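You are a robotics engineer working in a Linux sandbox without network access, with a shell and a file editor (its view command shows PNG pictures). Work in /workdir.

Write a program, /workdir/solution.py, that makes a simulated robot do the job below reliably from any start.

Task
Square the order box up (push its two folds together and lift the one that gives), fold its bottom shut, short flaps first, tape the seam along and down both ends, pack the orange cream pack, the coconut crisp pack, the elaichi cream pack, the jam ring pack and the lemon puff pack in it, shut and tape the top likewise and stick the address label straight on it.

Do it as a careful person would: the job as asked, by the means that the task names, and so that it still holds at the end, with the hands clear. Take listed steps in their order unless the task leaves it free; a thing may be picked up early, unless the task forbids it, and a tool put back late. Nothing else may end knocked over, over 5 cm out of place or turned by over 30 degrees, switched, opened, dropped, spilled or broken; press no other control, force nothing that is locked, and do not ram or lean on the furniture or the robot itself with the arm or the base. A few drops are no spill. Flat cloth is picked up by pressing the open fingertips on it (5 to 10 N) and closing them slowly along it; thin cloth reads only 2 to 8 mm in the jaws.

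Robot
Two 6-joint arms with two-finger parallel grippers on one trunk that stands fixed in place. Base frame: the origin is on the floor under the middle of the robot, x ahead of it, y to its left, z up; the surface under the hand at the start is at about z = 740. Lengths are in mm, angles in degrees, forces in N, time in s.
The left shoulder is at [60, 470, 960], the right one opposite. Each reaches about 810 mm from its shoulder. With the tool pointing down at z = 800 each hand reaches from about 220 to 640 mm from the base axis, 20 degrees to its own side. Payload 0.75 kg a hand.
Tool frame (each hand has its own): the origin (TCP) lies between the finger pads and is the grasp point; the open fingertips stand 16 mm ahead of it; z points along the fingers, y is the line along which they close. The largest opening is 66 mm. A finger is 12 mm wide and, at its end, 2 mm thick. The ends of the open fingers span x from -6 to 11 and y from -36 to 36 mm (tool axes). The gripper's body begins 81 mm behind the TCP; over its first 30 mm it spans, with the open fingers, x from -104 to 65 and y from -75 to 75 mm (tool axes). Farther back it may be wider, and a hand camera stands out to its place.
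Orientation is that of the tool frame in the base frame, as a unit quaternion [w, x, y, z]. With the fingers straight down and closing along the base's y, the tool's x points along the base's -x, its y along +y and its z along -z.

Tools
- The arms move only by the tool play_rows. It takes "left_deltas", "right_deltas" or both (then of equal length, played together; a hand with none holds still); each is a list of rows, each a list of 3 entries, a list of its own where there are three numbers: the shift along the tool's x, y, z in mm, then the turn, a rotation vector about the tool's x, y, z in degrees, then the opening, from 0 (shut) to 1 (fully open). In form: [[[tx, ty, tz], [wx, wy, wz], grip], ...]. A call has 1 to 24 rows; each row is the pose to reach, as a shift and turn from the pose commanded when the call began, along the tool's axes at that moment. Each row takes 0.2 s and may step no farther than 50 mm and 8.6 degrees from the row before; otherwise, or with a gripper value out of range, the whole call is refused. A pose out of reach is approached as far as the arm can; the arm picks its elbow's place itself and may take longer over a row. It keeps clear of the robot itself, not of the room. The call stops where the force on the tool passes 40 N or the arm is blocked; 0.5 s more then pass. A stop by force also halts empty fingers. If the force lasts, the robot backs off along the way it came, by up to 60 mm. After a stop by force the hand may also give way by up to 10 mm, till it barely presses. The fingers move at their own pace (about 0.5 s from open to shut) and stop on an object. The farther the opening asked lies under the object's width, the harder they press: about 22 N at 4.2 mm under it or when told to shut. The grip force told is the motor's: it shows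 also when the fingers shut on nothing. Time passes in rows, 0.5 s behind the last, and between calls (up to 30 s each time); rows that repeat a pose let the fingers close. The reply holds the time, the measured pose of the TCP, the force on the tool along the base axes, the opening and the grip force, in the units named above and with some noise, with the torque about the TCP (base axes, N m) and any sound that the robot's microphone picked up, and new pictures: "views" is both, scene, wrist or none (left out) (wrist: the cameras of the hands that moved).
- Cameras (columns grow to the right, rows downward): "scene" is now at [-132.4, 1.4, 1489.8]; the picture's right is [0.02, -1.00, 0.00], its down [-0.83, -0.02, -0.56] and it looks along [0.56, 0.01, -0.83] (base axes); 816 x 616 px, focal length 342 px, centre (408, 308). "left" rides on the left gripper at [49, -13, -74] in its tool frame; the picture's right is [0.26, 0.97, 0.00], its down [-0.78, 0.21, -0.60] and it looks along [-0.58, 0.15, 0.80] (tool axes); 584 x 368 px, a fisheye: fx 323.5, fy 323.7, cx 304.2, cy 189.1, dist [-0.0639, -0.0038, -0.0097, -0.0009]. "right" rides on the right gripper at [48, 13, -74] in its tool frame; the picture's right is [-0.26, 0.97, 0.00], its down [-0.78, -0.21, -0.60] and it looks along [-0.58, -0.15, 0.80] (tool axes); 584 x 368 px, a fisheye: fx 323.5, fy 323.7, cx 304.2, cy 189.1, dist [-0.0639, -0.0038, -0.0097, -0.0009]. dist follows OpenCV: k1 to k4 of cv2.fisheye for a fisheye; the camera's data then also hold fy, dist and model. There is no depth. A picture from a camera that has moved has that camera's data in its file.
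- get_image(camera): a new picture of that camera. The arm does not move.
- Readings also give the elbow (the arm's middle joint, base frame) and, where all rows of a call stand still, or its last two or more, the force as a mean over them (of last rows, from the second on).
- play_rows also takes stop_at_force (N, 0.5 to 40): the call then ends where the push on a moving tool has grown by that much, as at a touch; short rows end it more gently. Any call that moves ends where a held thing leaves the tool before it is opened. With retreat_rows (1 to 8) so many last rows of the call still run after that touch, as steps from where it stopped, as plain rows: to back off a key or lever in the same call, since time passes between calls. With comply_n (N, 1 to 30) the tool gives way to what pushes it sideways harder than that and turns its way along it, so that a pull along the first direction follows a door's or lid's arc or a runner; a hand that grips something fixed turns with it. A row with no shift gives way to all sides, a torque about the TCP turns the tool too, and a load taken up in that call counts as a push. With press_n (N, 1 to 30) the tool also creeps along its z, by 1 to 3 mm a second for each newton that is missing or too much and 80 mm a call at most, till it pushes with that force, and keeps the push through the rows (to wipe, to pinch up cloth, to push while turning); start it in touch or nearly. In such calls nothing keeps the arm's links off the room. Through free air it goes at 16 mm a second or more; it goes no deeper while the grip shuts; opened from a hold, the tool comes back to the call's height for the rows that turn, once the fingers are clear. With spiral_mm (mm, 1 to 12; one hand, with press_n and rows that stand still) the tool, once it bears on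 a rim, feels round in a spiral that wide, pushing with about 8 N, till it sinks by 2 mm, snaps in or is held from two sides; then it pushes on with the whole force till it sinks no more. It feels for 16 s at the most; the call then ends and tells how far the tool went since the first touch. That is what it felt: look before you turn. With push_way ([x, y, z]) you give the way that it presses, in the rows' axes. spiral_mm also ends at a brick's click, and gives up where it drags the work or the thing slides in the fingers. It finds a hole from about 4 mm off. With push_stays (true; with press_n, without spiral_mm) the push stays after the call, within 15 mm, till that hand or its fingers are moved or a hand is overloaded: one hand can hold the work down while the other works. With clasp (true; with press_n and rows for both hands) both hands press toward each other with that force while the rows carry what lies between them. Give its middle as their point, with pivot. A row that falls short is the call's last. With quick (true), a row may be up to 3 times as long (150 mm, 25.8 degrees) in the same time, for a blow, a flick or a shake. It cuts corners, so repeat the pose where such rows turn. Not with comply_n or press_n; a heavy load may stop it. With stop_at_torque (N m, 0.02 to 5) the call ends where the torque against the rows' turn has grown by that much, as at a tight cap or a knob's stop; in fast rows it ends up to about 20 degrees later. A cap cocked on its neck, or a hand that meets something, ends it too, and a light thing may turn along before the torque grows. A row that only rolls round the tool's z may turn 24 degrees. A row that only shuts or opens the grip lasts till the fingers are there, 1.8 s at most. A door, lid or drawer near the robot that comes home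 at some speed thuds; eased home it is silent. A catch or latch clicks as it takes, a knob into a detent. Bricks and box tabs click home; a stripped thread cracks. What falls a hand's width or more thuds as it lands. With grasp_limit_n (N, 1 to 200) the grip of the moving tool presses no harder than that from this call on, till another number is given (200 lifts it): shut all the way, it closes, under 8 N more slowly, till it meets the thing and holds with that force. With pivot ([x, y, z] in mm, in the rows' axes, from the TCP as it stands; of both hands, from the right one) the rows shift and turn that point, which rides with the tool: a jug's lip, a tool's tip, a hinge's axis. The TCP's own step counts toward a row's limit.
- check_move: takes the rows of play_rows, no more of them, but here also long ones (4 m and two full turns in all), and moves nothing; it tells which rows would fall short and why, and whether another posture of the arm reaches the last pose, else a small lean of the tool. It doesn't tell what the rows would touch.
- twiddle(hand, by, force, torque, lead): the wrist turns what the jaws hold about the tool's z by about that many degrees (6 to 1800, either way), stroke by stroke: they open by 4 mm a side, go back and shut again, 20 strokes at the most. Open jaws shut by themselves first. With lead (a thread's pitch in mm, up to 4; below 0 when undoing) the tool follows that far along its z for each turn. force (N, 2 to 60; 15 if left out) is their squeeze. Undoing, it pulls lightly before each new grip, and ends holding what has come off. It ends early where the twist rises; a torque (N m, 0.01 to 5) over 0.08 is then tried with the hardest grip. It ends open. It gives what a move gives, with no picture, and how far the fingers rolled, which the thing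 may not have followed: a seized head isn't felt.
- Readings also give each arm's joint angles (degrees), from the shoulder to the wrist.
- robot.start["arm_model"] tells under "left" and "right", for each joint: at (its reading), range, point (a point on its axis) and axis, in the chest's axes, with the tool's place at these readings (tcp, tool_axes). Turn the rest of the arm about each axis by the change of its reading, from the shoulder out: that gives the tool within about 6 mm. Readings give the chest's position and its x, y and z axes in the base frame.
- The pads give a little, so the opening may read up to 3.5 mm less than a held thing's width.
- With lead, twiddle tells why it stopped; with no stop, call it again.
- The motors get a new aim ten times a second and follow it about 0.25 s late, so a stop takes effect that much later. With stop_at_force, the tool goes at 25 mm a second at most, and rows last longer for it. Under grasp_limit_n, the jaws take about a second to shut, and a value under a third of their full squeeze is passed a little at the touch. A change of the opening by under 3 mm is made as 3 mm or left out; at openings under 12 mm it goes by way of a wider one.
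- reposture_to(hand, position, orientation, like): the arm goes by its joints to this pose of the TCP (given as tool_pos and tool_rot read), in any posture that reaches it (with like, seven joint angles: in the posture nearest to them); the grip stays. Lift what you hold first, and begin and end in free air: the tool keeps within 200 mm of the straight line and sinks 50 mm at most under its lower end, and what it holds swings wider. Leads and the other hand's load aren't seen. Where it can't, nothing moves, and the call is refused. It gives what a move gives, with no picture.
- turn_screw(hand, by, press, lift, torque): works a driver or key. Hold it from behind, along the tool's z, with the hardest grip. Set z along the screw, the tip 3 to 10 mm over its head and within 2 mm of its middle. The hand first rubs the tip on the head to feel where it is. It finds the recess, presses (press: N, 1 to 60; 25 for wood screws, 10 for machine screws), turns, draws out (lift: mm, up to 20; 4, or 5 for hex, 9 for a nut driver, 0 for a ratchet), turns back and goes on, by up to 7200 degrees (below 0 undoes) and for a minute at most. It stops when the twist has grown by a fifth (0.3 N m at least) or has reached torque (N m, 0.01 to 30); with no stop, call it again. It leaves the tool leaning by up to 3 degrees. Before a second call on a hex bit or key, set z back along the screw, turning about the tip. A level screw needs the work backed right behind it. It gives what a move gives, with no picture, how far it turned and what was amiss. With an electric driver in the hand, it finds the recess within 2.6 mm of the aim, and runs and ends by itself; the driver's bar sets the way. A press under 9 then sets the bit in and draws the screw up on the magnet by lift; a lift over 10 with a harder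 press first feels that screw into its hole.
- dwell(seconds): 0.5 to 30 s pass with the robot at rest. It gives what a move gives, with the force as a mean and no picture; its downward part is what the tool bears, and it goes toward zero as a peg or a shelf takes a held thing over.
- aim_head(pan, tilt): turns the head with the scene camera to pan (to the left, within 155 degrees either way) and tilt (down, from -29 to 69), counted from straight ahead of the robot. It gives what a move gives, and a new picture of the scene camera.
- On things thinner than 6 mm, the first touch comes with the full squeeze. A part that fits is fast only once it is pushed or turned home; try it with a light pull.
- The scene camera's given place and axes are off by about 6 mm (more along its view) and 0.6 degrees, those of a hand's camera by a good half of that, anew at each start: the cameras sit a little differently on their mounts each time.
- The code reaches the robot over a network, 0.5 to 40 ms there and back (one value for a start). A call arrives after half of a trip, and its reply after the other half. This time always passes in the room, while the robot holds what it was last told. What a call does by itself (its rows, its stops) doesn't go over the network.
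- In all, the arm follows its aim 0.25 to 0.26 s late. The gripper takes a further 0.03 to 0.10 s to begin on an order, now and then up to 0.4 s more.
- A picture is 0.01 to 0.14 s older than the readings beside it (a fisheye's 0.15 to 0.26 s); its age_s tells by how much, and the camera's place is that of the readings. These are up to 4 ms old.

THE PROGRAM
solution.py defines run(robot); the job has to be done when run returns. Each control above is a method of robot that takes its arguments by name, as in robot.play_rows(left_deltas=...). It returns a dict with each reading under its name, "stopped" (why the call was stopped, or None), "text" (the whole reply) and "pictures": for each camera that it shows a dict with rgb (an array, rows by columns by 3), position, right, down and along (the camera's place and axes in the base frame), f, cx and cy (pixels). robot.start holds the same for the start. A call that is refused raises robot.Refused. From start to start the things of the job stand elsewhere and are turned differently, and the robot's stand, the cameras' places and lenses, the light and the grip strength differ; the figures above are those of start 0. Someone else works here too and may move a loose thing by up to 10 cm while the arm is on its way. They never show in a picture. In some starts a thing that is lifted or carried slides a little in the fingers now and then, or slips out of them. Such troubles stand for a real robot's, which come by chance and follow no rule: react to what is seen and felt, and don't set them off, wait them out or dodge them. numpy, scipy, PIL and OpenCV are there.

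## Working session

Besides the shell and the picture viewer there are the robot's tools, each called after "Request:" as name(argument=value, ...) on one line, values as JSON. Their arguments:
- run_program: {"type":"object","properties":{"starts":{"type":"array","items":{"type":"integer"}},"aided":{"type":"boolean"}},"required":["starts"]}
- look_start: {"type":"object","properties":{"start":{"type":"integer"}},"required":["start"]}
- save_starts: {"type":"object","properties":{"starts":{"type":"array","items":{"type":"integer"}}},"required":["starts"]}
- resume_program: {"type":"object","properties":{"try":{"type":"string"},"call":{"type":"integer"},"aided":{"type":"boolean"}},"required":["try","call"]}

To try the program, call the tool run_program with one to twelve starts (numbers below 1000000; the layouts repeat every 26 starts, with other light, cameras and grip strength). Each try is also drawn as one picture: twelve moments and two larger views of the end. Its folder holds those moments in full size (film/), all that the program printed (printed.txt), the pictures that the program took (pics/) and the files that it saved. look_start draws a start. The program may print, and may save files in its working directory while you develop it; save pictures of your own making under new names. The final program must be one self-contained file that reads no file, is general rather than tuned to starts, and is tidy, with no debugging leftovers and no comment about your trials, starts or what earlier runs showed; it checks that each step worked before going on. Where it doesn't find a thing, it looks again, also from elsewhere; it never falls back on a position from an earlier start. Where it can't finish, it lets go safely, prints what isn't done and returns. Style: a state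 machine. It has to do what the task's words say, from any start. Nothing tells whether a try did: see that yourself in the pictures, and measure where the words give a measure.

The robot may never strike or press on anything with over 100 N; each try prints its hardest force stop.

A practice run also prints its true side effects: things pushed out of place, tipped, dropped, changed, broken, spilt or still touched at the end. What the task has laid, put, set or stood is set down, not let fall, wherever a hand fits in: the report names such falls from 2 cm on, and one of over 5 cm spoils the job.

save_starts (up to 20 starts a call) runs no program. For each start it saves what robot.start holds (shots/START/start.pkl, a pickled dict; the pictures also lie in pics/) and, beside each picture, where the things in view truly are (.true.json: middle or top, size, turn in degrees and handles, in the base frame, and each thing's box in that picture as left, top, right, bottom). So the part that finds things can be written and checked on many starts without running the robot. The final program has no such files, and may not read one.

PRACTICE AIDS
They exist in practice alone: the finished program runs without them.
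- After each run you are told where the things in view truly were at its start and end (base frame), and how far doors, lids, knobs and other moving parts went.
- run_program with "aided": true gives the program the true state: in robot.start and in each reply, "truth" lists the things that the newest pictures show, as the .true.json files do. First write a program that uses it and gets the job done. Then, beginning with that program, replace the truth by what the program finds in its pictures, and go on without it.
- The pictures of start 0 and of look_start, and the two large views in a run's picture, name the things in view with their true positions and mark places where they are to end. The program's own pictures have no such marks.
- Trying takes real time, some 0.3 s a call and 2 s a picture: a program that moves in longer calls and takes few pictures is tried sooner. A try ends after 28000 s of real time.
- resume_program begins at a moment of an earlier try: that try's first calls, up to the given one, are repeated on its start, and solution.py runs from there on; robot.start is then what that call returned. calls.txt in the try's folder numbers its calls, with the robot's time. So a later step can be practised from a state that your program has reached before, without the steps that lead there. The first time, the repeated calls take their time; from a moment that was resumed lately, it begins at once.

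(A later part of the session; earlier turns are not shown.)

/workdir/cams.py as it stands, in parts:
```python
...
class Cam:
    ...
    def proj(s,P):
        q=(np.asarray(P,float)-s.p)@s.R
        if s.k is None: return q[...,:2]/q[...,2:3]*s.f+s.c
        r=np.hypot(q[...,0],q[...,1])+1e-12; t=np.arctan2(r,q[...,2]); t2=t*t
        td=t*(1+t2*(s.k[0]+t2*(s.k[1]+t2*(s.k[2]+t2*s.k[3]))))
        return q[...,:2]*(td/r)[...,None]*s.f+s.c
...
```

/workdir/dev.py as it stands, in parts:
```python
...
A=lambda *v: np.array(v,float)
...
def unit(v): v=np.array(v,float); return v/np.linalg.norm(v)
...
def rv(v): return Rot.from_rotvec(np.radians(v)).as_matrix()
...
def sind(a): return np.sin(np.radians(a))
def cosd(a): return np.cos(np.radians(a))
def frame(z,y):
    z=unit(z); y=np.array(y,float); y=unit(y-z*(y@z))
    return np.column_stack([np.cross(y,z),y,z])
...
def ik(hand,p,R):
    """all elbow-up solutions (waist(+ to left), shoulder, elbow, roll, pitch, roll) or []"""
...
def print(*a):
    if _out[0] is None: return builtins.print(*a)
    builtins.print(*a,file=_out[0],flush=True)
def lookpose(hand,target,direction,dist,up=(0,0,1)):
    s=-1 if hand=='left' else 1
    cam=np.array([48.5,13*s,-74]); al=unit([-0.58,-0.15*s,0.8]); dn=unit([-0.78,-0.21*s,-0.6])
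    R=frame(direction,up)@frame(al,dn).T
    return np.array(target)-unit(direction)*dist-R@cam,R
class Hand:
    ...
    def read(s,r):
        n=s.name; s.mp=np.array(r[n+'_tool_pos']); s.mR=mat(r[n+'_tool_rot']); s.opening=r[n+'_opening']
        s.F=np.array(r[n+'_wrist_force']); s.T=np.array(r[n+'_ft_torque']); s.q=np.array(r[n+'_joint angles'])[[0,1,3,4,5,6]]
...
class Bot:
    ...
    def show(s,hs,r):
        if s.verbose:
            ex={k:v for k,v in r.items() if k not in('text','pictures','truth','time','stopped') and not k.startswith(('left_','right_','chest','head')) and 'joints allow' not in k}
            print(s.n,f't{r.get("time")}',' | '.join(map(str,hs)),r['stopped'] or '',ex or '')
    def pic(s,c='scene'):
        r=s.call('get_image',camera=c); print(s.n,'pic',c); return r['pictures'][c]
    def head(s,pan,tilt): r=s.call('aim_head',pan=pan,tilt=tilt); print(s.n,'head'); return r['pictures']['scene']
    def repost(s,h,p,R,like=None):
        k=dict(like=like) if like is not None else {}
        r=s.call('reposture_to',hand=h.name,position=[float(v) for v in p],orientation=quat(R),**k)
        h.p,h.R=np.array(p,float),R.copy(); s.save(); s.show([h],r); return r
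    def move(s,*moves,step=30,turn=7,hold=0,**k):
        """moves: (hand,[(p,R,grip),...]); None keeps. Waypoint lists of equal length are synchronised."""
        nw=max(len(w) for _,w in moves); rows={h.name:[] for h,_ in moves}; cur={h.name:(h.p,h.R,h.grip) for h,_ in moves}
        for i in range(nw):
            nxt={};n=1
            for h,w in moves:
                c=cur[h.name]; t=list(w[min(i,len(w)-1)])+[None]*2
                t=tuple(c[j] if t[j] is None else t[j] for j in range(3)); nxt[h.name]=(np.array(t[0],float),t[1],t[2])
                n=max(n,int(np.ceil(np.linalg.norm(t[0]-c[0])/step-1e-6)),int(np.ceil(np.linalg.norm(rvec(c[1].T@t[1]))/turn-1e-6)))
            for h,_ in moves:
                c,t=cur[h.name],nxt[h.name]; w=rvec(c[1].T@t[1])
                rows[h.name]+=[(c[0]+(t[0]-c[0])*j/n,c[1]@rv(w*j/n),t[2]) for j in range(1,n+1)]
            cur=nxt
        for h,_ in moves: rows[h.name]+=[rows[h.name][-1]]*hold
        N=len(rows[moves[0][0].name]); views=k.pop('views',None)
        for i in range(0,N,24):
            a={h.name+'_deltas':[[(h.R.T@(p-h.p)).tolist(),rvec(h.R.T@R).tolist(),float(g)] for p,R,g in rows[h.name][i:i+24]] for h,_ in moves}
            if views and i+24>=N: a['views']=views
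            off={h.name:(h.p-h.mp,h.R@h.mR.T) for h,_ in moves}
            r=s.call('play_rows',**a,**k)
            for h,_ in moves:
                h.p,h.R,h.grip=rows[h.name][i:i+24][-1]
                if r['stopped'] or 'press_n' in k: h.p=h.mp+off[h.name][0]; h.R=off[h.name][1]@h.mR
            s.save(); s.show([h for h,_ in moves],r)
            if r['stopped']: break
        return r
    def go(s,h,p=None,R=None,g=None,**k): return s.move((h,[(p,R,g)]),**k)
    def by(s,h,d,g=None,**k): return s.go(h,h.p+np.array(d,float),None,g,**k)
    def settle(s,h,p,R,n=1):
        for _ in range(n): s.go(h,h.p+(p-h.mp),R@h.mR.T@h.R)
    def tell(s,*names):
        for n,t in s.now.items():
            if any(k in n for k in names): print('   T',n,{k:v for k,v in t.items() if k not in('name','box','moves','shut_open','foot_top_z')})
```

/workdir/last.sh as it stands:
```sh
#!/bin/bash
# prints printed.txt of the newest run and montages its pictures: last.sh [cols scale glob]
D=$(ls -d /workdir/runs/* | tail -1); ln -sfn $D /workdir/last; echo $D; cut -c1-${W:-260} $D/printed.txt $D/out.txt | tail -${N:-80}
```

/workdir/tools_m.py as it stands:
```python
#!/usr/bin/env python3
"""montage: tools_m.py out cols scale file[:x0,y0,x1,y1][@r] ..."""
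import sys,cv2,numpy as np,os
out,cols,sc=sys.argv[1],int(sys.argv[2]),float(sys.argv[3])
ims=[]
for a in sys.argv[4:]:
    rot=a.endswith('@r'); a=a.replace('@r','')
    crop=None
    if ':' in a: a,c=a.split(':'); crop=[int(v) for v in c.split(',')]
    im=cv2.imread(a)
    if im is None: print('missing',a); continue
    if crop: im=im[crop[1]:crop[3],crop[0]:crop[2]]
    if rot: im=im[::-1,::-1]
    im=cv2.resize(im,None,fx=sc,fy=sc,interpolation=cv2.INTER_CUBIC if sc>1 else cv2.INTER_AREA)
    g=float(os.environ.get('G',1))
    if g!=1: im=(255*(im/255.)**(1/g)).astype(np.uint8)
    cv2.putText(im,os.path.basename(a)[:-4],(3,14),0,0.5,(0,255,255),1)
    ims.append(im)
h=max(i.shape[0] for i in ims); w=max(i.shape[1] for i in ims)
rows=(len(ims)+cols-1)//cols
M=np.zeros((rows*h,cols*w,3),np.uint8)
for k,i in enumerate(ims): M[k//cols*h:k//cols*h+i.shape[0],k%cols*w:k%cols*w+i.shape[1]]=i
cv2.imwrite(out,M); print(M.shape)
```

```bash
cd /workdir; ./last.sh | grep -v pic; G=1.8 ./tools_m.py tmp/m.png 2 1.3 $(ls last/p/*left.png | grep -v 000_ | sed 's/$/@r/')
```

```text
/workdir/runs/007_start5
1 head
2 t2.6 R m[368.6 -71.3 911.5] e[ -1.4  -1.3 -18.5] er[-1.8  1.4 -0.1] F[ 1.9  4.  -0.3] o66.0 q[52 34 68  0 80 52]  
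3 t4.8 L m[367.1 104.3 977.6] e[-3.4  3.6 -8.2] er[ 0.9  1.  -0. ] F[-2.9  2.   0.5] o66.0 q[  34   10  109   64   47 -111]  
4 t5.5 R m[368.3 -71.7 911.7] e[ -1.7  -1.7 -18.3] er[-1.7  1.4 -0.1] F[2.9 4.6 0.5] o66.0 q[52 34 68  0 80 52]  
5 t6.6 R m[368.3 -71.8 911.9] e[ -1.7  -1.8 -18.1] er[-1.7  1.4 -0.1] F[ 3.3  3.5 -1. ] o66.0 q[52 34 68  0 80 52]  
7 t8.5 R m[368.3 -72.  911.5] e[ -1.7  -2.  -18.5] er[-1.8  1.3  0.2] F[ 2.   3.  -0.3] o66.0 q[ 52  34  68   0  80 142]  
8 t9.8 R m[368.3 -72.3 911.8] e[ -1.7  -2.3 -18.2] er[-1.7  1.2  0.2] F[ 1.9  3.9 -0.4] o21.6 q[ 52  34  68   0  80 142]  
10 t14.0 R m[368.4 -72.1 912.7] e[ -1.6  -2.1 -17.3] er[-1.5  1.1 -0.2] F[3.1 4.1 0.1] o21.6 q[  52   34   68    0   80 -128]  
11 t15.1 R m[368.4 -72.1 912.9] e[ -1.6  -2.1 -17.1] er[-1.5  1.1 -0.2] F[3.4 2.5 0.6] o21.6 q[  52   34   68    0   80 -128]  
13 t17.0 R m[367.8 -73.1 913.6] e[ -2.2  -3.1 -16.4] er[-1.8  1.3  0.3] F[ 0.9  0.8 -1.4] o21.6 q[ 52  34  68   0  80 -38]  
14 t18.4 R m[368.5 -72.7 913.8] e[ -1.5  -2.7 -16.2] er[-1.6  1.1  0.3] F[ 0.3  0.  -0.1] o0.0 q[ 52  34  68   0  80 -38]  
16 t20.7 L m[ 329.5  398.2 1041.6] e[-0.5 -1.8 -8.4] er[ 0.   1.3 -0.3] F[ 1.   0.1 -0.4] o66.0 q[ 15 -14 109   0  87  14]  
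17 t22.4 R m[ 330.6 -400.1  994.5] e[ 0.6 -0.1 -5.5] er[-0.2  1.1  0.3] F[2.7 0.6 1.4] o0.0 q[ 14 -13 116   0  78  14]  
   T red tape gun {'centre': [425.0, -276.0, 769.0], 'size': [307.0, 125.0, 58.0], 'yaw': 6.0, 'tilt': 0, 'handles': [[334.0, -303.0, 769.0]]}
grasp 38 -10 0 [array([ 28.7,  25.6, 119.4,  -0. ,  35. ,  22.7]), array([  28.7,   25.6,  119.4, -180. ,  -35. , -157.3])]
19 t24.3 R m[ 365.2 -304.3  825.6] e[-6.6 -5.3 -3.4] er[-0.4  0.9 -0. ] F[-1.4 -1.4  0.2] o40.1 q[ 28  15 119   0  47  22]  
20 t25.2 R m[ 372.6 -297.8  827.6] e[-5.8 -4.  -4.8] er[-0.6  1.  -0.3] F[-1.3 -0.1  0.2] o40.1 q[ 29  16 117   0  47  23]  
21 t26.7 R m[ 377.4 -294.9  762.3] e[-1.  -1.1 -0.1] er[-0.4  0.4 -0.1] F[-0.1 -0.5  1.2] o40.1 q[ 29  26 118   0  36  23]  
22 t28.2 R m[ 377.7 -294.5  761.9] e[-0.7 -0.7 -0.5] er[-0.1  0.2 -0.1] F[1.8 0.3 7.2] o21.6 q[ 29  26 118   0  35  23]  
   T red tape gun {'centre': [426.0, -273.0, 769.0], 'size': [307.0, 125.0, 58.0], 'yaw': 4.0, 'tilt': 0, 'handles': [[334.0, -297.0, 769.0]]}
23 t31.9 R m[ 372.1 -296.9  826. ] e[ -9.3  -5.1 -16.4] er[-1.4  2.5 -0.1] F[ 0.3  0.1 -5.3] o21.8 q[ 29  17 116   0  49  23]  
   T red tape gun {'centre': [421.0, -275.0, 815.0], 'size': [307.0, 125.0, 58.0], 'yaw': 5.0, 'tilt': 19, 'handles': [[334.0, -299.0, 846.0]]}
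24 t34.7 R m[ 377.2 -294.6  762.7] e[-1.2 -0.8  0.3] er[-0.4  0.4  0.1] F[-2.7 -1.9  9.6] o21.8 q[ 29  26 118   0  36  23]  
25 t36.2 R m[ 377.5 -294.4  762.7] e[-0.9 -0.6  0.3] er[-0.2  0.2  0.1] F[0.7 0.8 0. ] o39.8 q[ 29  26 118   0  36  23]  
26 t37.4 R m[ 372.  -296.3  829.9] e[ -6.4  -2.5 -12.5] er[-0.9  1.7  0.3] F[-0.3 -0.2 -2.4] o39.8 q[ 29  16 117   0  48  23]  
   T red tape gun {'centre': [425.0, -273.0, 769.0], 'size': [307.0, 125.0, 58.0], 'yaw': 4.0, 'tilt': 0, 'handles': [[333.0, -297.0, 769.0]]}
grasp 38 -10 30 [array([  38.6,   22.4,  138. , -108.7,   17.5,  140.4]), array([ 38.6,  22.4, 138. ,  71.3, -17.5, -39.6])]
28 t39.0 R m[ 369.  -297.2  821.4] e[-1.9 -2.9 -7.6] er[-0.4  1.  -0.9] F[ 2.3  1.7 -2.4] o39.8 q[ 38   9 137 -61  19  91]  
29 t39.7 R m[ 370.6 -293.8  829.4] e[-2.2 -2.3 -7.2] er[-0.9  1.  -0. ] F[ 1.3  0.5 -2.2] o39.8 q[ 39   8 138 -61  19  90]  
30 t41.2 R m[ 372.  -292.5  764.8] e[-0.8 -1.  -1.8] er[ 0.1  0.5 -0.1] F[-0.4 -0.4  1. ] o39.8 q[  38   21  138 -110   17  140]  
31 t42.7 R m[ 371.9 -292.2  764.4] e[-0.9 -0.7 -2.2] er[-0.2  0.4  0. ] F[-2.1 -0.6  5.6] o22.1 q[  39   21  138 -110   17  141]  
   T red tape gun {'centre': [425.0, -275.0, 769.0], 'size': [307.0, 125.0, 58.0], 'yaw': 5.0, 'tilt': 0, 'handles': [[333.0, -301.0, 769.0]]}
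32 t46.5 R m[ 366.6 -295.4  831.4] e[ -9.2  -5.9 -15.2] er[-1.6  2.1 -0.2] F[ 0.8 -0.3 -6. ] o21.6 q[ 39   7 137 -56  20  84]  
   T red tape gun {'centre': [420.0, -280.0, 827.0], 'size': [307.0, 125.0, 58.0], 'yaw': 3.0, 'tilt': 9, 'handles': [[329.0, -301.0, 842.0]]}
33 t49.2 R m[ 371.7 -291.7  766.4] e[-1.1 -0.2 -0.2] er[-0.   0.4 -0. ] F[-0.6 -0.5  0. ] o21.8 q[  39   21  138 -108   17  139]  
34 t50.4 R m[ 371.5 -291.7  766. ] e[-1.3 -0.2 -0.6] er[-0.2  0.4  0.1] F[-0.3 -0.9  0.3] o39.8 q[  39   21  138 -108   17  139]  
35 t51.5 R m[ 366.1 -295.6  834.5] e[ -6.7  -4.1 -12.1] er[-1.1  1.3  0.5] F[-0.3  0.3 -1.9] o39.8 q[ 39   6 138 -58  20  86]  
   T red tape gun {'centre': [427.0, -278.0, 769.0], 'size': [307.0, 125.0, 58.0], 'yaw': 3.0, 'tilt': 0, 'handles': [[334.0, -299.0, 769.0]]}
grasp 38 -10 45 [array([  44.1,   27.9,  143.5, -132.2,   38.9,  171.1]), array([ 44.1,  27.9, 143.5,  47.8, -38.9,  -8.9])]
37 t52.6 R m[ 372.1 -297.6  827.5] e[ 0.2 -0.6 -1.5] er[ 0.2  0.6 -0.3] F[0.4 0.4 1.6] o39.8 q[  44   11  145 -112   30  147]  
38 t53.4 R m[ 371.1 -296.7  827.9] e[-0.7 -0.3 -2.6] er[ 0.   0.5 -0.1] F[ 0.5 -0.3  0.6] o39.8 q[  44   11  145 -113   30  148]  
39 t54.9 R m[ 372.7 -295.1  765.1] e[0.9 1.3 4.6] er[ 0.8 -0.4 -0.5] F[-4.7 -3.  24.9] o39.8 q[  44   27  144 -132   39  171]  
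40 t56.4 R m[ 373.4 -293.8  765.7] e[1.6 2.6 5.2] er[ 0.7 -0.7 -0.4] F[-6.5 -3.1 23. ] o22.1 q[  45   27  144 -132   40  171]  
   T red tape gun {'centre': [434.0, -284.0, 773.0], 'size': [307.0, 125.0, 58.0], 'yaw': -2.0, 'tilt': 6, 'handles': [[341.0, -298.0, 763.0]]}
41 t60.1 R m[ 368.9 -299.1  827.7] e[ -5.9  -4.7 -12.8] er[-1.8  2.1  0.2] F[ 0.   1.3 -6.4] o22.1 q[  44   10  145 -108   29  141]  
   T red tape gun {'centre': [429.0, -288.0, 830.0], 'size': [307.0, 125.0, 58.0], 'yaw': -1.0, 'tilt': 3, 'handles': [[335.0, -304.0, 826.0]]}
42 t62.9 R m[ 372.8 -297.9  765.8] e[ 1.  -1.5  5.3] er[ 0.1 -0.5 -0.4] F[-7.9 -4.4 22.1] o21.8 q[  44   27  144 -131   40  170]  
43 t64.0 R m[ 372.8 -296.8  765.3] e[ 1.  -0.4  4.8] er[-0.1 -0.6  0.2] F[-6.3 -5.  27.1] o39.8 q[  44   27  144 -132   40  170]  
44 t65.2 R m[ 370.6 -297.8  833.6] e[-1.2 -1.4 -6.9] er[-0.7  0.5  0.4] F[ 0.6  2.2 -2.3] o39.8 q[  44   10  145 -110   30  144]  
   T red tape gun {'centre': [436.0, -288.0, 769.0], 'size': [307.0, 125.0, 58.0], 'yaw': -1.0, 'tilt': 0, 'handles': [[343.0, -303.0, 769.0]]}
grasp 38 -8 55 [array([  47.1,   34. ,  143.4, -130.5,   53.3,  177.6]), array([ 47.1,  34. , 143.4,  49.5, -53.3,  -2.4])]
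46 t66.1 R m[ 381.1 -304.2  829.8] e[ 0.1 -0.5 -1.2] er[ 0.1  0.7 -0.1] F[0.2 0.6 0.9] o39.8 q[  47   16  146 -120   44  161]  
47 t66.9 R m[ 381.7 -303.8  830. ] e[ 0.8 -0.7 -2.2] er[-0.1  0.7 -0.4] F[0.1 0.8 1.3] o39.8 q[  47   16  146 -120   45  161]  
48 t68.6 R m[ 383.8 -299.3  782.3] e[ 0.8 -0.7 -2.2] er[-0.1  0.7 -0.4] F[-2.6 -1.7  9.9] o39.8 q[  48   30  144 -128   53  176] stopped in row 5 (right hand): the force on the tool passed its limit at 43 N (the readings are from after the stop); the commanded
49 t70.2 R m[ 384.  -298.9  782.8] e[ 1.  -0.3 -1.7] er[-0.1  0.7 -0.1] F[ 0.2 -0.3  3.3] o21.8 q[  48   30  144 -128   53  176]  {'stops so far': '1, the hardest at 43 N'}
   T red tape gun {'centre': [444.0, -295.0, 773.0], 'size': [307.0, 125.0, 58.0], 'yaw': -6.0, 'tilt': 6, 'handles': [[350.0, -303.0, 763.0]]}
50 t73.9 R m[ 384.  -299.6  851.3] e[ -2.   -3.  -13.2] er[-1.1  2.2 -0.1] F[ 0.6  2.3 -6.8] o21.8 q[  48   12  145 -115   43  155]  {'stops so far': '1, the hardest at 43 N'}
   T red tape gun {'centre': [443.0, -295.0, 838.0], 'size': [307.0, 125.0, 58.0], 'yaw': -5.0, 'tilt': 4, 'handles': [[349.0, -303.0, 832.0]]}
51 t76.7 R m[ 383.2 -302.   782.8] e[ 0.2 -3.4 -1.7] er[-0.2  1.1 -0.6] F[-2.7 -1.7  5.2] o21.8 q[  48   30  144 -128   53  175]  {'stops so far': '1, the hardest at 43 N'}
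52 t77.8 R m[ 383.5 -301.5  782.9] e[ 0.5 -2.9 -1.6] er[-0.1  1.  -0.5] F[-1.9 -1.5  3.5] o39.8 q[  48   30  144 -128   53  175]  {'stops so far': '1, the hardest at 43 N'}
53 t78.9 R m[ 386.9 -298.2  859. ] e[ 3.9  0.4 -5.5] er[-0.5  1.2 -0.2] F[-0.2  0.7 -2.2] o39.8 q[  47   11  145 -114   43  154]  {'stops so far': '1, the hardest at 43 N'}
(956, 1518, 3)
```

View /workdir/tmp/m.png

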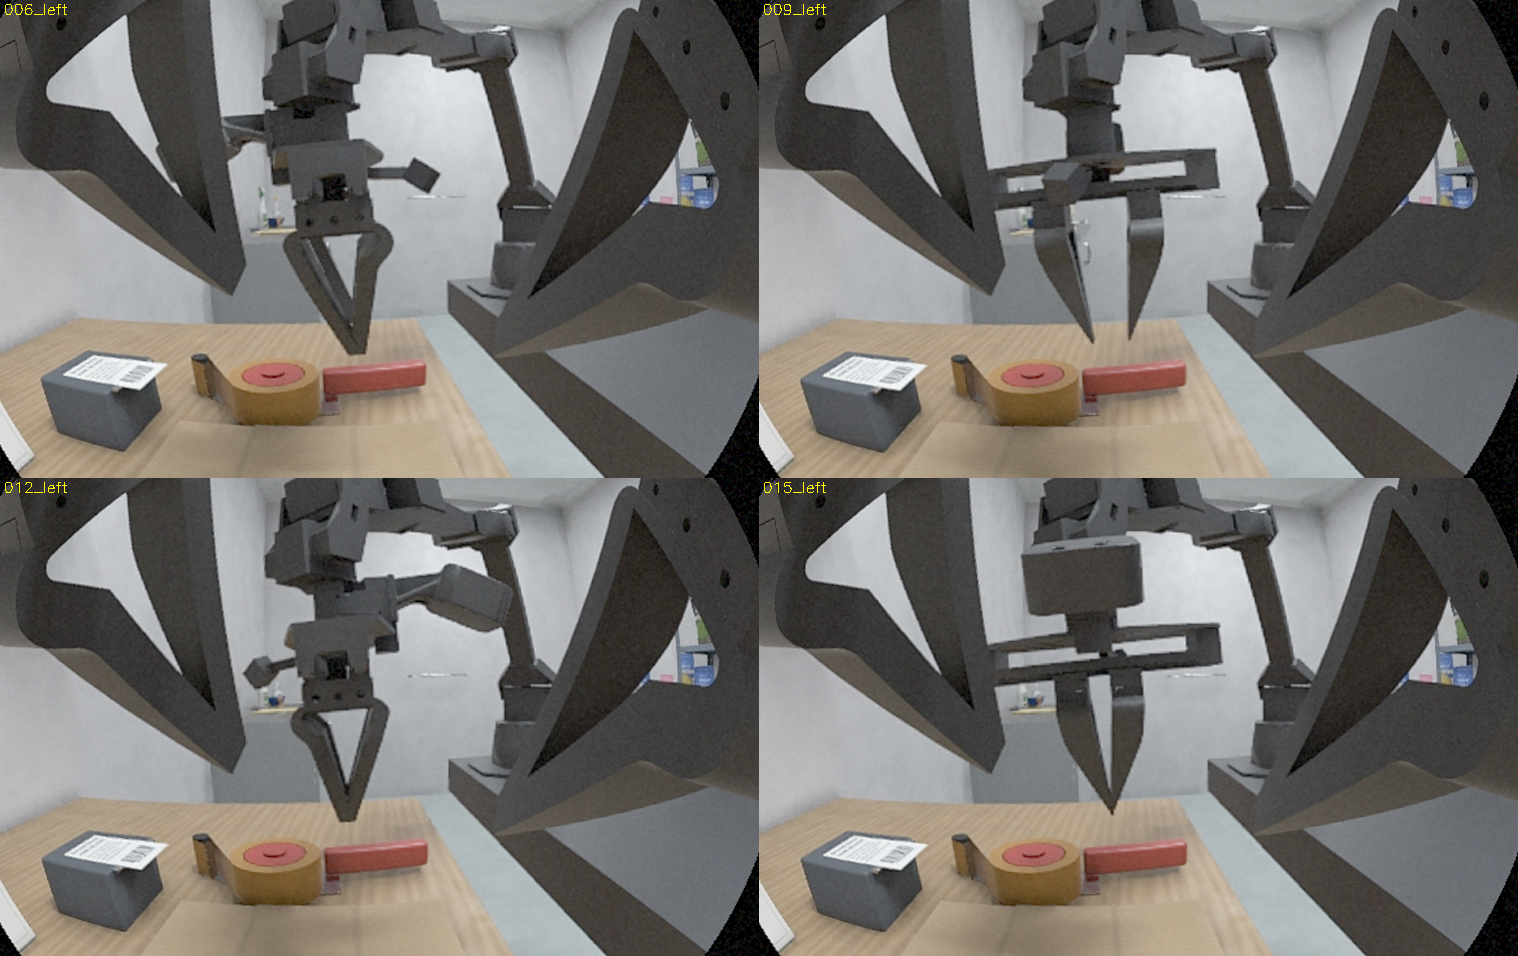

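```bash
cd /workdir; python3 -c "
import pickle
for e in pickle.load(open('last/log.pkl','rb')):
    if e['r']['stopped']: print(e['r']['stopped'])
"; P=last/p; G=1.6 ./tools_m.py tmp/m2.png 3 0.9 $P/023_right.png@r $P/032_right.png@r $P/041_right.png@r;  G=1.6 ./tools_m.py tmp/m3.png 3 2.2 $P/023_scene.png:450,250,690,420 $P/032_scene.png:450,250,690,420 $P/041_scene.png:450,250,690,420; python3 -c "
import cv2,numpy as np
a=cv2.imread('tmp/m2.png');b=cv2.imread('tmp/m3.png');w=min(a.shape[1],b.shape[1]);cv2.imwrite('tmp/m2.png',np.vstack([a[:,:w],b[:,:w]]))"
```

```text
stopped in row 5 (right hand): the force on the tool passed its limit at 43 N (the readings are from after the stop); the commanded pose is now the measured one
(331, 1578, 3)
(374, 1584, 3)
```

View /workdir/tmp/m2.png

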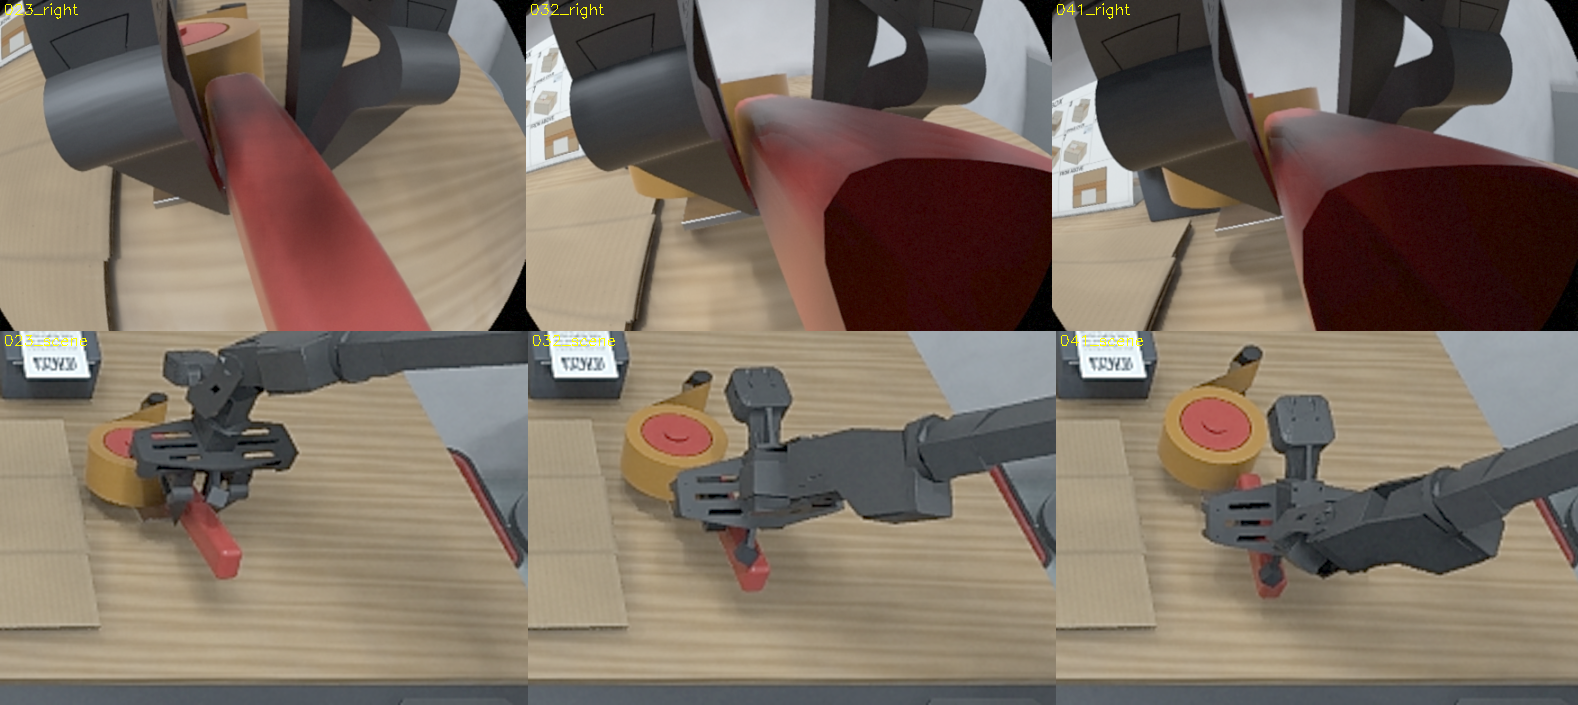

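```bash
cd /workdir; cat >> cams.py <<'E'
import cv2
def load(f):
    """f: path without extension"""
    d=pickle.load(open(f+'.pkl','rb')) if os.path.exists(f+'.pkl') else json.load(open(f+'.json'))
    d['rgb']=cv2.imread(f+'.png')[...,::-1].copy(); return Cam(d)
def ortho(cam,o,ex,ey,xr,yr,s=2.0,grid=20):
    """image with columns along ex, rows along ey"""
    xs=np.arange(xr[0],xr[1],1/s); ys=np.arange(yr[0],yr[1],1/s)
    P=np.array(o)+xs[None,:,None]*np.array(ex)+ys[:,None,None]*np.array(ey)
    u=cam.proj(P).astype(np.float32); im=cv2.remap(cam.rgb,u[...,0],u[...,1],cv2.INTER_CUBIC)
    if grid:
        for x in range(int(np.ceil(xr[0]/grid))*grid,int(xr[1]),grid):
            for y in range(int(np.ceil(yr[0]/grid))*grid,int(yr[1]),grid):
                cv2.circle(im,(int((x-xr[0])*s),int((y-yr[0])*s)),1,(0,255,255),-1)
            if x%(2*grid)==0: cv2.putText(im,str(x),(int((x-xr[0])*s)-8,10),0,0.35,(0,255,255),1)
        for y in range(int(np.ceil(yr[0]/grid))*grid,int(yr[1]),grid):
            if y%(2*grid)==0: cv2.putText(im,str(y),(0,int((y-yr[0])*s)+4),0,0.35,(0,255,255),1)
    return im
def save(f,im): cv2.imwrite(f,np.ascontiguousarray(im[...,::-1]))
E
cat > tmp/a.py <<'E'
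import sys; sys.path.insert(0,'/workdir')
from cams import *
G=rv([0,0,6]); u,v,w=G.T
c=load('runs/004_start5/pics/009_right')
ims=[ortho(c,[425,-276,z],u,-v,(-180,180),(-90,90),2.2) for z in(793,743)]
c=load('runs/003_start5/pics/008_right')
ims2=[ortho(c,[425,-276,z],u,-v,(40,180),(-45,45),4.4,10) for z in(793,743)]
save('tmp/m.png',np.hstack([np.vstack(ims),np.vstack(ims2)]))
E
python3 tmp/a.py
```

```text
(no output)
```

View /workdir/tmp/m.png

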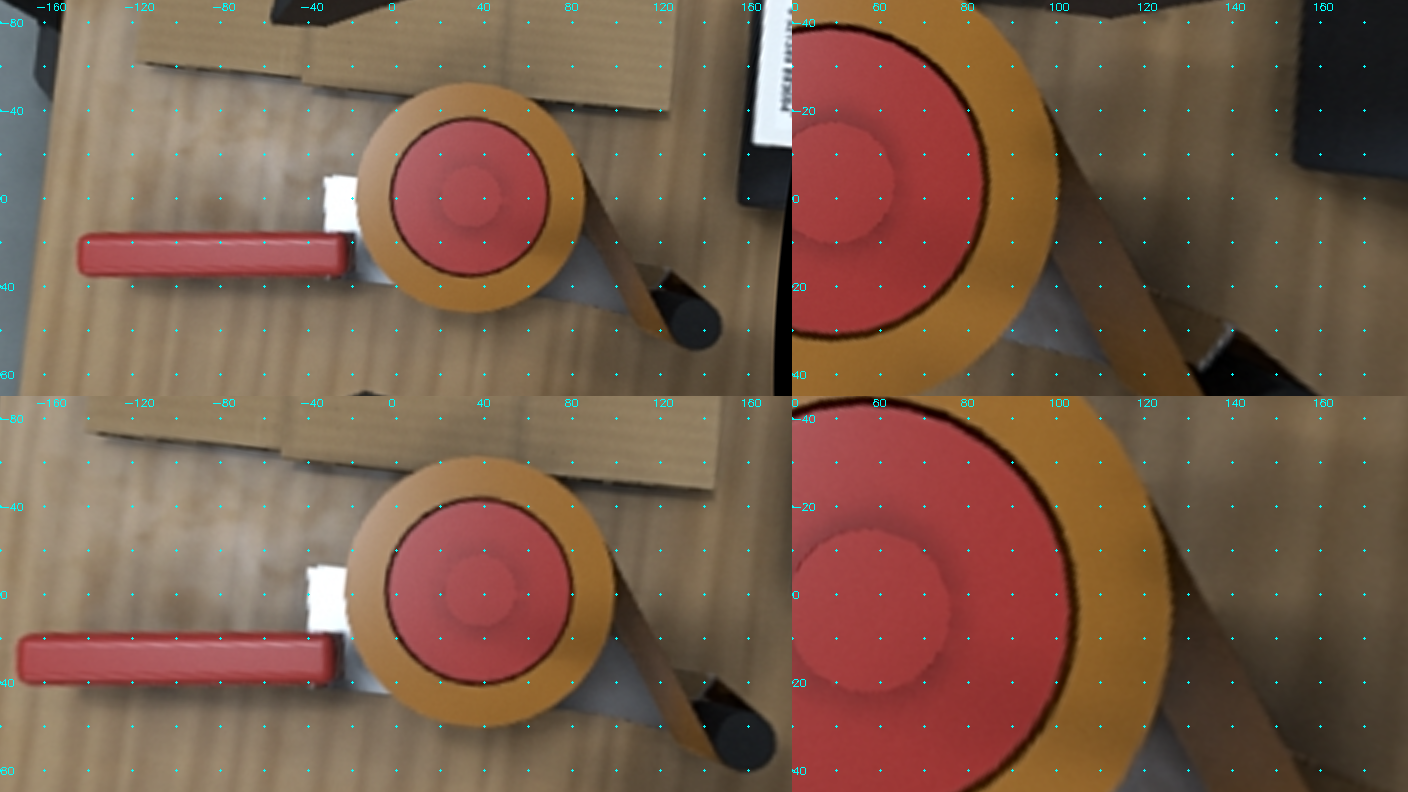

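```bash
cd /workdir
python3 - <<'E'
s=open('dev.py').read()
s=s.replace("if r['stopped'] or 'press_n' in k: h.p=h.mp+off[h.name][0]; h.R=off[h.name][1]@h.mR","if r['stopped'] or 'press_n' in k or 'comply_n' in k: h.p=h.mp.copy(); h.R=h.mR.copy()")
s=s.replace("'joints allow' not in k}","'joints allow' not in k and 'stops so' not in k}")
s+='''
def gun_in_hand(b):
    """roller centre and gun axes in the measured tool frame, from truth, assuming v = tool y"""
    g=b.truth['red tape gun']; h=b.R; c=h.mR.T@(np.array(g['centre'])-h.mp); d=h.mR.T@(np.array(g['centre'])-g['handles'][0])
    a=np.degrees(np.arctan2(d[2],-d[0])); u=A(-cosd(a),0,sind(a)); G=np.column_stack([u,Y,np.cross(u,Y)])
    print('   gun pivot',round(a,1),'side',round(d[1]-17.3,1),'centre in tool (gun axes)',G.T@c)
    return c+G@A(141.5,-50.5,0),G
def gun_pose(rol,G,p,d,lean):
    """tool pose that puts the roller centre at p, running toward d, handle leaning forward by lean"""
    d=unit(d); u=-Z*cosd(lean)-d*sind(lean); v=-d*cosd(lean)+Z*sind(lean)
    R=np.column_stack([u,v,np.cross(u,v)])@G.T
    return np.array(p)-R@rol,R
'''
open('dev.py','w').write(s)
E
cat > solution.py <<'E'
import sys; sys.path.insert(0,'/workdir')
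from dev import *
def run(robot):
    b=Bot(robot); L,R=b.L,b.R
    b.repost(R,A(330,-400,1000),frame(-Z,Y)); b.head(0,50)
    g=b.truth['red tape gun']; G=rv([0,0,g['yaw']]); u,v,w=G.T
    inc=30;p=np.array(g['handles'][0])+u*38-Z*10; Rg=frame(-Z*cosd(inc)+u*sind(inc),v)
    b.go(R,p+Z*70,Rg,0.6); b.settle(R,p+Z*70,Rg)
    b.by(R,-Z*70,step=15)
    b.by(R,0*Z,g=0,hold=3)
    b.by(R,A(3,2,200),step=15,hold=3,views='scene'); rol,G=gun_in_hand(b)
    d=-X
    b.go(R,*gun_pose(rol,G,A(470,-110,850),d,20),views='scene'); rol,G=gun_in_hand(b)
    b.repost(L,*lookpose('left',A(430,-110,790),A(0,-1,-0.45),260,Z))
    t=gun_pose(rol,G,A(500,-110,800),d,20); b.go(R,*t); b.settle(R,*t); b.pic('left'); b.tell('gun'); gun_in_hand(b)
    b.by(R,-Z*45,step=8,hold=2); b.pic('left'); b.tell('gun','back wall'); gun_in_hand(b)
    b.by(R,-Z*6,step=8,hold=2)
    for i in range(3):
        b.by(R,d*50,step=8,hold=1); b.pic('left'); b.tell('gun','back wall'); gun_in_hand(b)
    b.by(R,Z*60,step=8,hold=2); b.pic('left'); b.pic();  b.tell('gun','back wall'); gun_in_hand(b)
E

```

```text
(no output)
```

Request:
run_program(starts=[5], aided=true)

```text
start 5: the program ran to its end; ended at 33 s after 24 calls; force stops 0; side effects: order gun is still touched; picture: runs/008_start5/film.png
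truly, at the start (base frame, mm): order box middle [420.0, 103.0, 742.0], turned -90.0 degrees; orange cream pack middle [312.0, 358.0, 766.0], turned -85.0 degrees; order box inside top [373.0, 103.0, 833.0], turned -90.0 degrees; coconut crisp pack middle [375.0, 368.0, 766.0], turned -88.0 degrees; elaichi cream pack middle [439.0, 366.0, 766.0], turned -84.0 degrees; jam ring pack middle [503.0, 376.0, 766.0], turned -87.0 degrees; lemon puff pack middle [567.0, 375.0, 766.0], turned -85.0 degrees; address label middle [637.0, -190.0, 815.0], turned -90.0 degrees; order box back bottom flap middle [322.0, -78.0, 752.0], turned to 0.0 degrees (shut 90.0, open 0.0); order box back wall middle [421.0, -77.0, 752.0], turned to 178.0 degrees (shut 90.0, open 0.0); order box front bottom flap middle [321.0, 102.0, 742.0], turned to 0.0 degrees (shut 90.0, open 0.0); order box left bottom flap middle [325.0, 142.0, 749.0], turned to 0.0 degrees (shut 90.0, open 0.0); order box left wall middle [420.0, 143.0, 749.0], turned to 2.0 degrees (shut 90.0, open 0.0); order box back top flap middle [520.0, -76.0, 752.0], turned to 0.0 degrees (shut 90.0, open 0.0); order box front top flap middle [519.0, 104.0, 742.0], turned to 0.0 degrees (shut 90.0, open 0.0); order tray middle [439.0, 369.0, 746.0], turned -86.0 degrees
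truly, at the end (base frame, mm): orange cream pack middle [312.0, 358.0, 766.0], turned -85.0 degrees; order box inside top [373.0, 103.0, 833.0], turned -90.0 degrees; coconut crisp pack middle [375.0, 368.0, 766.0], turned -88.0 degrees; elaichi cream pack middle [439.0, 366.0, 766.0], turned -84.0 degrees; jam ring pack middle [503.0, 376.0, 766.0], turned -87.0 degrees; lemon puff pack middle [567.0, 375.0, 766.0], turned -85.0 degrees; address label middle [637.0, -190.0, 815.0], turned -90.0 degrees; red tape gun middle [349.0, -113.0, 942.0], turned 1.0 degrees; order box left wall middle [420.0, 143.0, 749.0], turned to 2.0 degrees (shut 90.0, open 0.0); order box front top flap middle [519.0, 104.0, 742.0], turned to 0.0 degrees (shut 90.0, open 0.0); order box front bottom flap middle [321.0, 102.0, 742.0], turned to -0.0 degrees (shut 90.0, open 0.0); order box back wall middle [421.0, -77.0, 752.0], turned to 178.0 degrees (shut 90.0, open 0.0); order box left top flap middle [515.0, 144.0, 749.0], turned to 0.0 degrees (shut 90.0, open 0.0); order box left bottom flap middle [325.0, 142.0, 749.0], turned to 0.0 degrees (shut 90.0, open 0.0); order box back top flap middle [520.0, -76.0, 752.0], turned to 0.3 degrees (shut 90.0, open 0.0); order box back bottom flap middle [322.0, -78.0, 752.0], turned to 0.0 degrees (shut 90.0, open 0.0)
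truly, parts that move: order box back bottom flap turns from 90 (shut) to 0 (open) degrees: 0 at the start, 0 to 0 on the way, 0 at the end; order box back wall turns from 90 (shut) to 0 (open) degrees: 178 at the start, 178 to 178 on the way, 178 at the end; order box front bottom flap turns from 90 (shut) to 0 (open) degrees: 0 at the start, 0 to 0 on the way, -0 at the end; order box left bottom flap turns from 90 (shut) to 0 (open) degrees: 0 at the start, 0 to 0 on the way, 0 at the end; order box left wall turns from 90 (shut) to 0 (open) degrees: 2 at the start, 2 to 2 on the way, 2 at the end; order box back top flap turns from 90 (shut) to 0 (open) degrees: 0 at the start, 0 to 0.4 on the way, 0.3 at the end; order box front top flap turns from 90 (shut) to 0 (open) degrees: 0 at the start, 0 to 0 on the way, 0 at the end; order box left top flap turns from 90 (shut) to 0 (open) degrees: 0 at the start, 0 to 0 on the way, 0 at the end
```

```bash
cd /workdir; ./last.sh | grep -v pic; G=1.3 ./tools_m.py tmp/m.png 3 1.3 $(ls last/p/*left.png | grep -v 000_ | sed 's/$/:90,0,490,368@r/')
```

```text
/workdir/runs/008_start5
1 t2.5 R m[ 329.6 -398.7  994.6] e[-0.4  1.3 -5.4] er[-0.3  1.   0.1] F[2.7 0.8 1.8] o66.0 q[ 15 -13 116   0  78  15]  
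2 head
3 t5.5 R m[ 371.5 -299.6  828.7] e[-0.3 -0.6 -0.3] er[ 0.1  0.5 -1. ] F[0.5 0.1 0.7] o40.1 q[ 37   7 138 -60  17  88]  
4 t6.2 R m[ 372.6 -298.7  828.4] e[ 0.5 -0.2 -0.9] er[ 0.1 -0.  -0.6] F[-0.3  0.4  1.3] o40.1 q[ 37   8 139 -65  16  92]  
5 t7.8 R m[ 370.2 -299.4  758.3] e[-1.9 -0.9 -1. ] er[ 0.3  0.5 -0.4] F[-8.2 -2.2 11.4] o40.3 q[  37   22  139 -119   16  146]  
6 t9.3 R m[ 372.1 -304.   758.1] e[ 0.  -5.5 -1.2] er[-0.4  0.2 -0.5] F[-4.  -4.6  9.9] o22.1 q[  36   22  140 -119   17  146]  
7 t13.2 R m[ 368.8 -300.2  940.9] e[ -6.3  -3.7 -18.4] er[-1.8  2.6  0. ] F[ 0.3  0.8 -6.4] o21.8 q[ 37  -9 129 -24  39  45]  
   gun pivot 40.5 side 4.4 centre in tool (gun axes) [54.6 16.6 10.9]
8 t17.0 R m[ 433.3 -103.1 1030.7] e[ -1.5  -4.  -15.2] er[-1.8  1.9  0. ] F[-2.2 -1.6 -4.6] o21.8 q[33 10 97 49 43 86]  
   gun pivot 41.3 side 5.1 centre in tool (gun axes) [49.9 24.3 13.5]
9 t18.8 L m[425.4  51.8 846.9] e[-5.1  4.5 -9.3] er[ 1.3  1.1 -0.2] F[-2.8  2.5  1. ] o66.0 q[ 42  37  82  29  47 -80]  
10 t19.9 R m[455.6 -97.2 980. ] e[-3.5 -0.7 -8.8] er[-0.6  1.6 -0.1] F[-0.8 -0.5 -3.4] o21.8 q[32 17 97 56 38 77]  
11 t20.6 R m[456.9 -97.2 980.8] e[ -5.7  -1.4 -16.9] er[-1.4  2.7 -0.1] F[-2.4 -1.5 -4.7] o21.8 q[32 17 97 56 38 76]  
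   T red tape gun {'centre': [497.0, -111.0, 941.0], 'size': [307.0, 125.0, 58.0], 'yaw': 0.0, 'tilt': 91, 'handles': [[446.0, -110.0, 1021.0]]}
   gun pivot 41.3 side 5.0 centre in tool (gun axes) [50.8 25.  13.3]
13 t22.8 R m[462.6 -95.4 950.7] e[-0.   0.4 -2. ] er[-0.3  0.5 -0.1] F[ 0.1 -0.6  2.6] o21.8 q[ 32  20 100  66  34  64]  
   T red tape gun {'centre': [505.0, -109.0, 912.0], 'size': [307.0, 125.0, 58.0], 'yaw': 2.0, 'tilt': 92, 'handles': [[451.0, -109.0, 990.0]]}
   T back wall {'centre': [421.0, -77.0, 750.0], 'axis': [-1.0, -0.01, 0.0], 'pivot': [422.0, -207.0, 744.0], 'now': 178.0}
   gun pivot 41.1 side 5.0 centre in tool (gun axes) [51.4 25.6 13.6]
15 t23.9 R m[463.1 -94.3 949.8] e[0.5 1.5 3.1] er[ 0.  -0.3  0.2] F[-0.3  0.   5.9] o21.8 q[ 32  20 100  67  34  62]  
16 t26.0 R m[419.  -98.2 945.5] e[ 6.4 -2.4 -1.2] er[-0.8 -1.9  0.8] F[3.3 1.1 6.5] o22.3 q[ 36  14 110  73  29  55]  
   T red tape gun {'centre': [465.0, -111.0, 911.0], 'size': [307.0, 125.0, 58.0], 'yaw': 1.0, 'tilt': 92, 'handles': [[405.0, -111.0, 984.0]]}
   T back wall {'centre': [421.0, -77.0, 750.0], 'axis': [-1.0, -0.01, 0.0], 'pivot': [422.0, -207.0, 744.0], 'now': 178.0}
   gun pivot 40.8 side 8.7 centre in tool (gun axes) [50.  28.3 13. ]
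18 t28.2 R m[368.4 -97.6 946.1] e[ 5.8 -1.8 -0.6] er[-0.7 -1.5  0.9] F[4.9 1.1 5.2] o22.3 q[ 40   8 119  80  25  51]  
   T red tape gun {'centre': [414.0, -110.0, 911.0], 'size': [307.0, 125.0, 58.0], 'yaw': 1.0, 'tilt': 92, 'handles': [[354.0, -110.0, 985.0]]}
   T back wall {'centre': [421.0, -77.0, 750.0], 'axis': [-1.0, -0.01, 0.0], 'pivot': [422.0, -207.0, 744.0], 'now': 178.0}
   gun pivot 40.7 side 8.8 centre in tool (gun axes) [50.2 28.  12.6]
20 t30.3 R m[318.3 -96.5 946.3] e[ 5.7 -0.7 -0.4] er[-0.6 -1.7  0.9] F[2.6 0.3 5.7] o22.3 q[ 47   2 127  87  20  47]  
   T red tape gun {'centre': [364.0, -108.0, 911.0], 'size': [307.0, 125.0, 58.0], 'yaw': 1.0, 'tilt': 92, 'handles': [[304.0, -109.0, 985.0]]}
   T back wall {'centre': [421.0, -77.0, 750.0], 'axis': [-1.0, -0.01, 0.0], 'pivot': [422.0, -207.0, 744.0], 'now': 178.0}
   gun pivot 41.3 side 8.6 centre in tool (gun axes) [50.4 27.8 12.3]
22 t32.9 R m[ 310.  -100.3  982. ] e[ -2.6  -4.5 -24.7] er[-2.4  2.6 -0.7] F[ 1.5  0.8 -5.9] o21.8 q[ 47  -3 123  58  23  82]  
   T red tape gun {'centre': [349.0, -113.0, 942.0], 'size': [307.0, 125.0, 58.0], 'yaw': 1.0, 'tilt': 92, 'handles': [[298.0, -113.0, 1022.0]]}
   T back wall {'centre': [421.0, -77.0, 752.0], 'axis': [-1.0, -0.01, 0.0], 'pivot': [422.0, -207.0, 750.0], 'now': 178.0}
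   gun pivot 43.2 side 4.8 centre in tool (gun axes) [50.5 23.8 12.7]
(956, 1560, 3)
```

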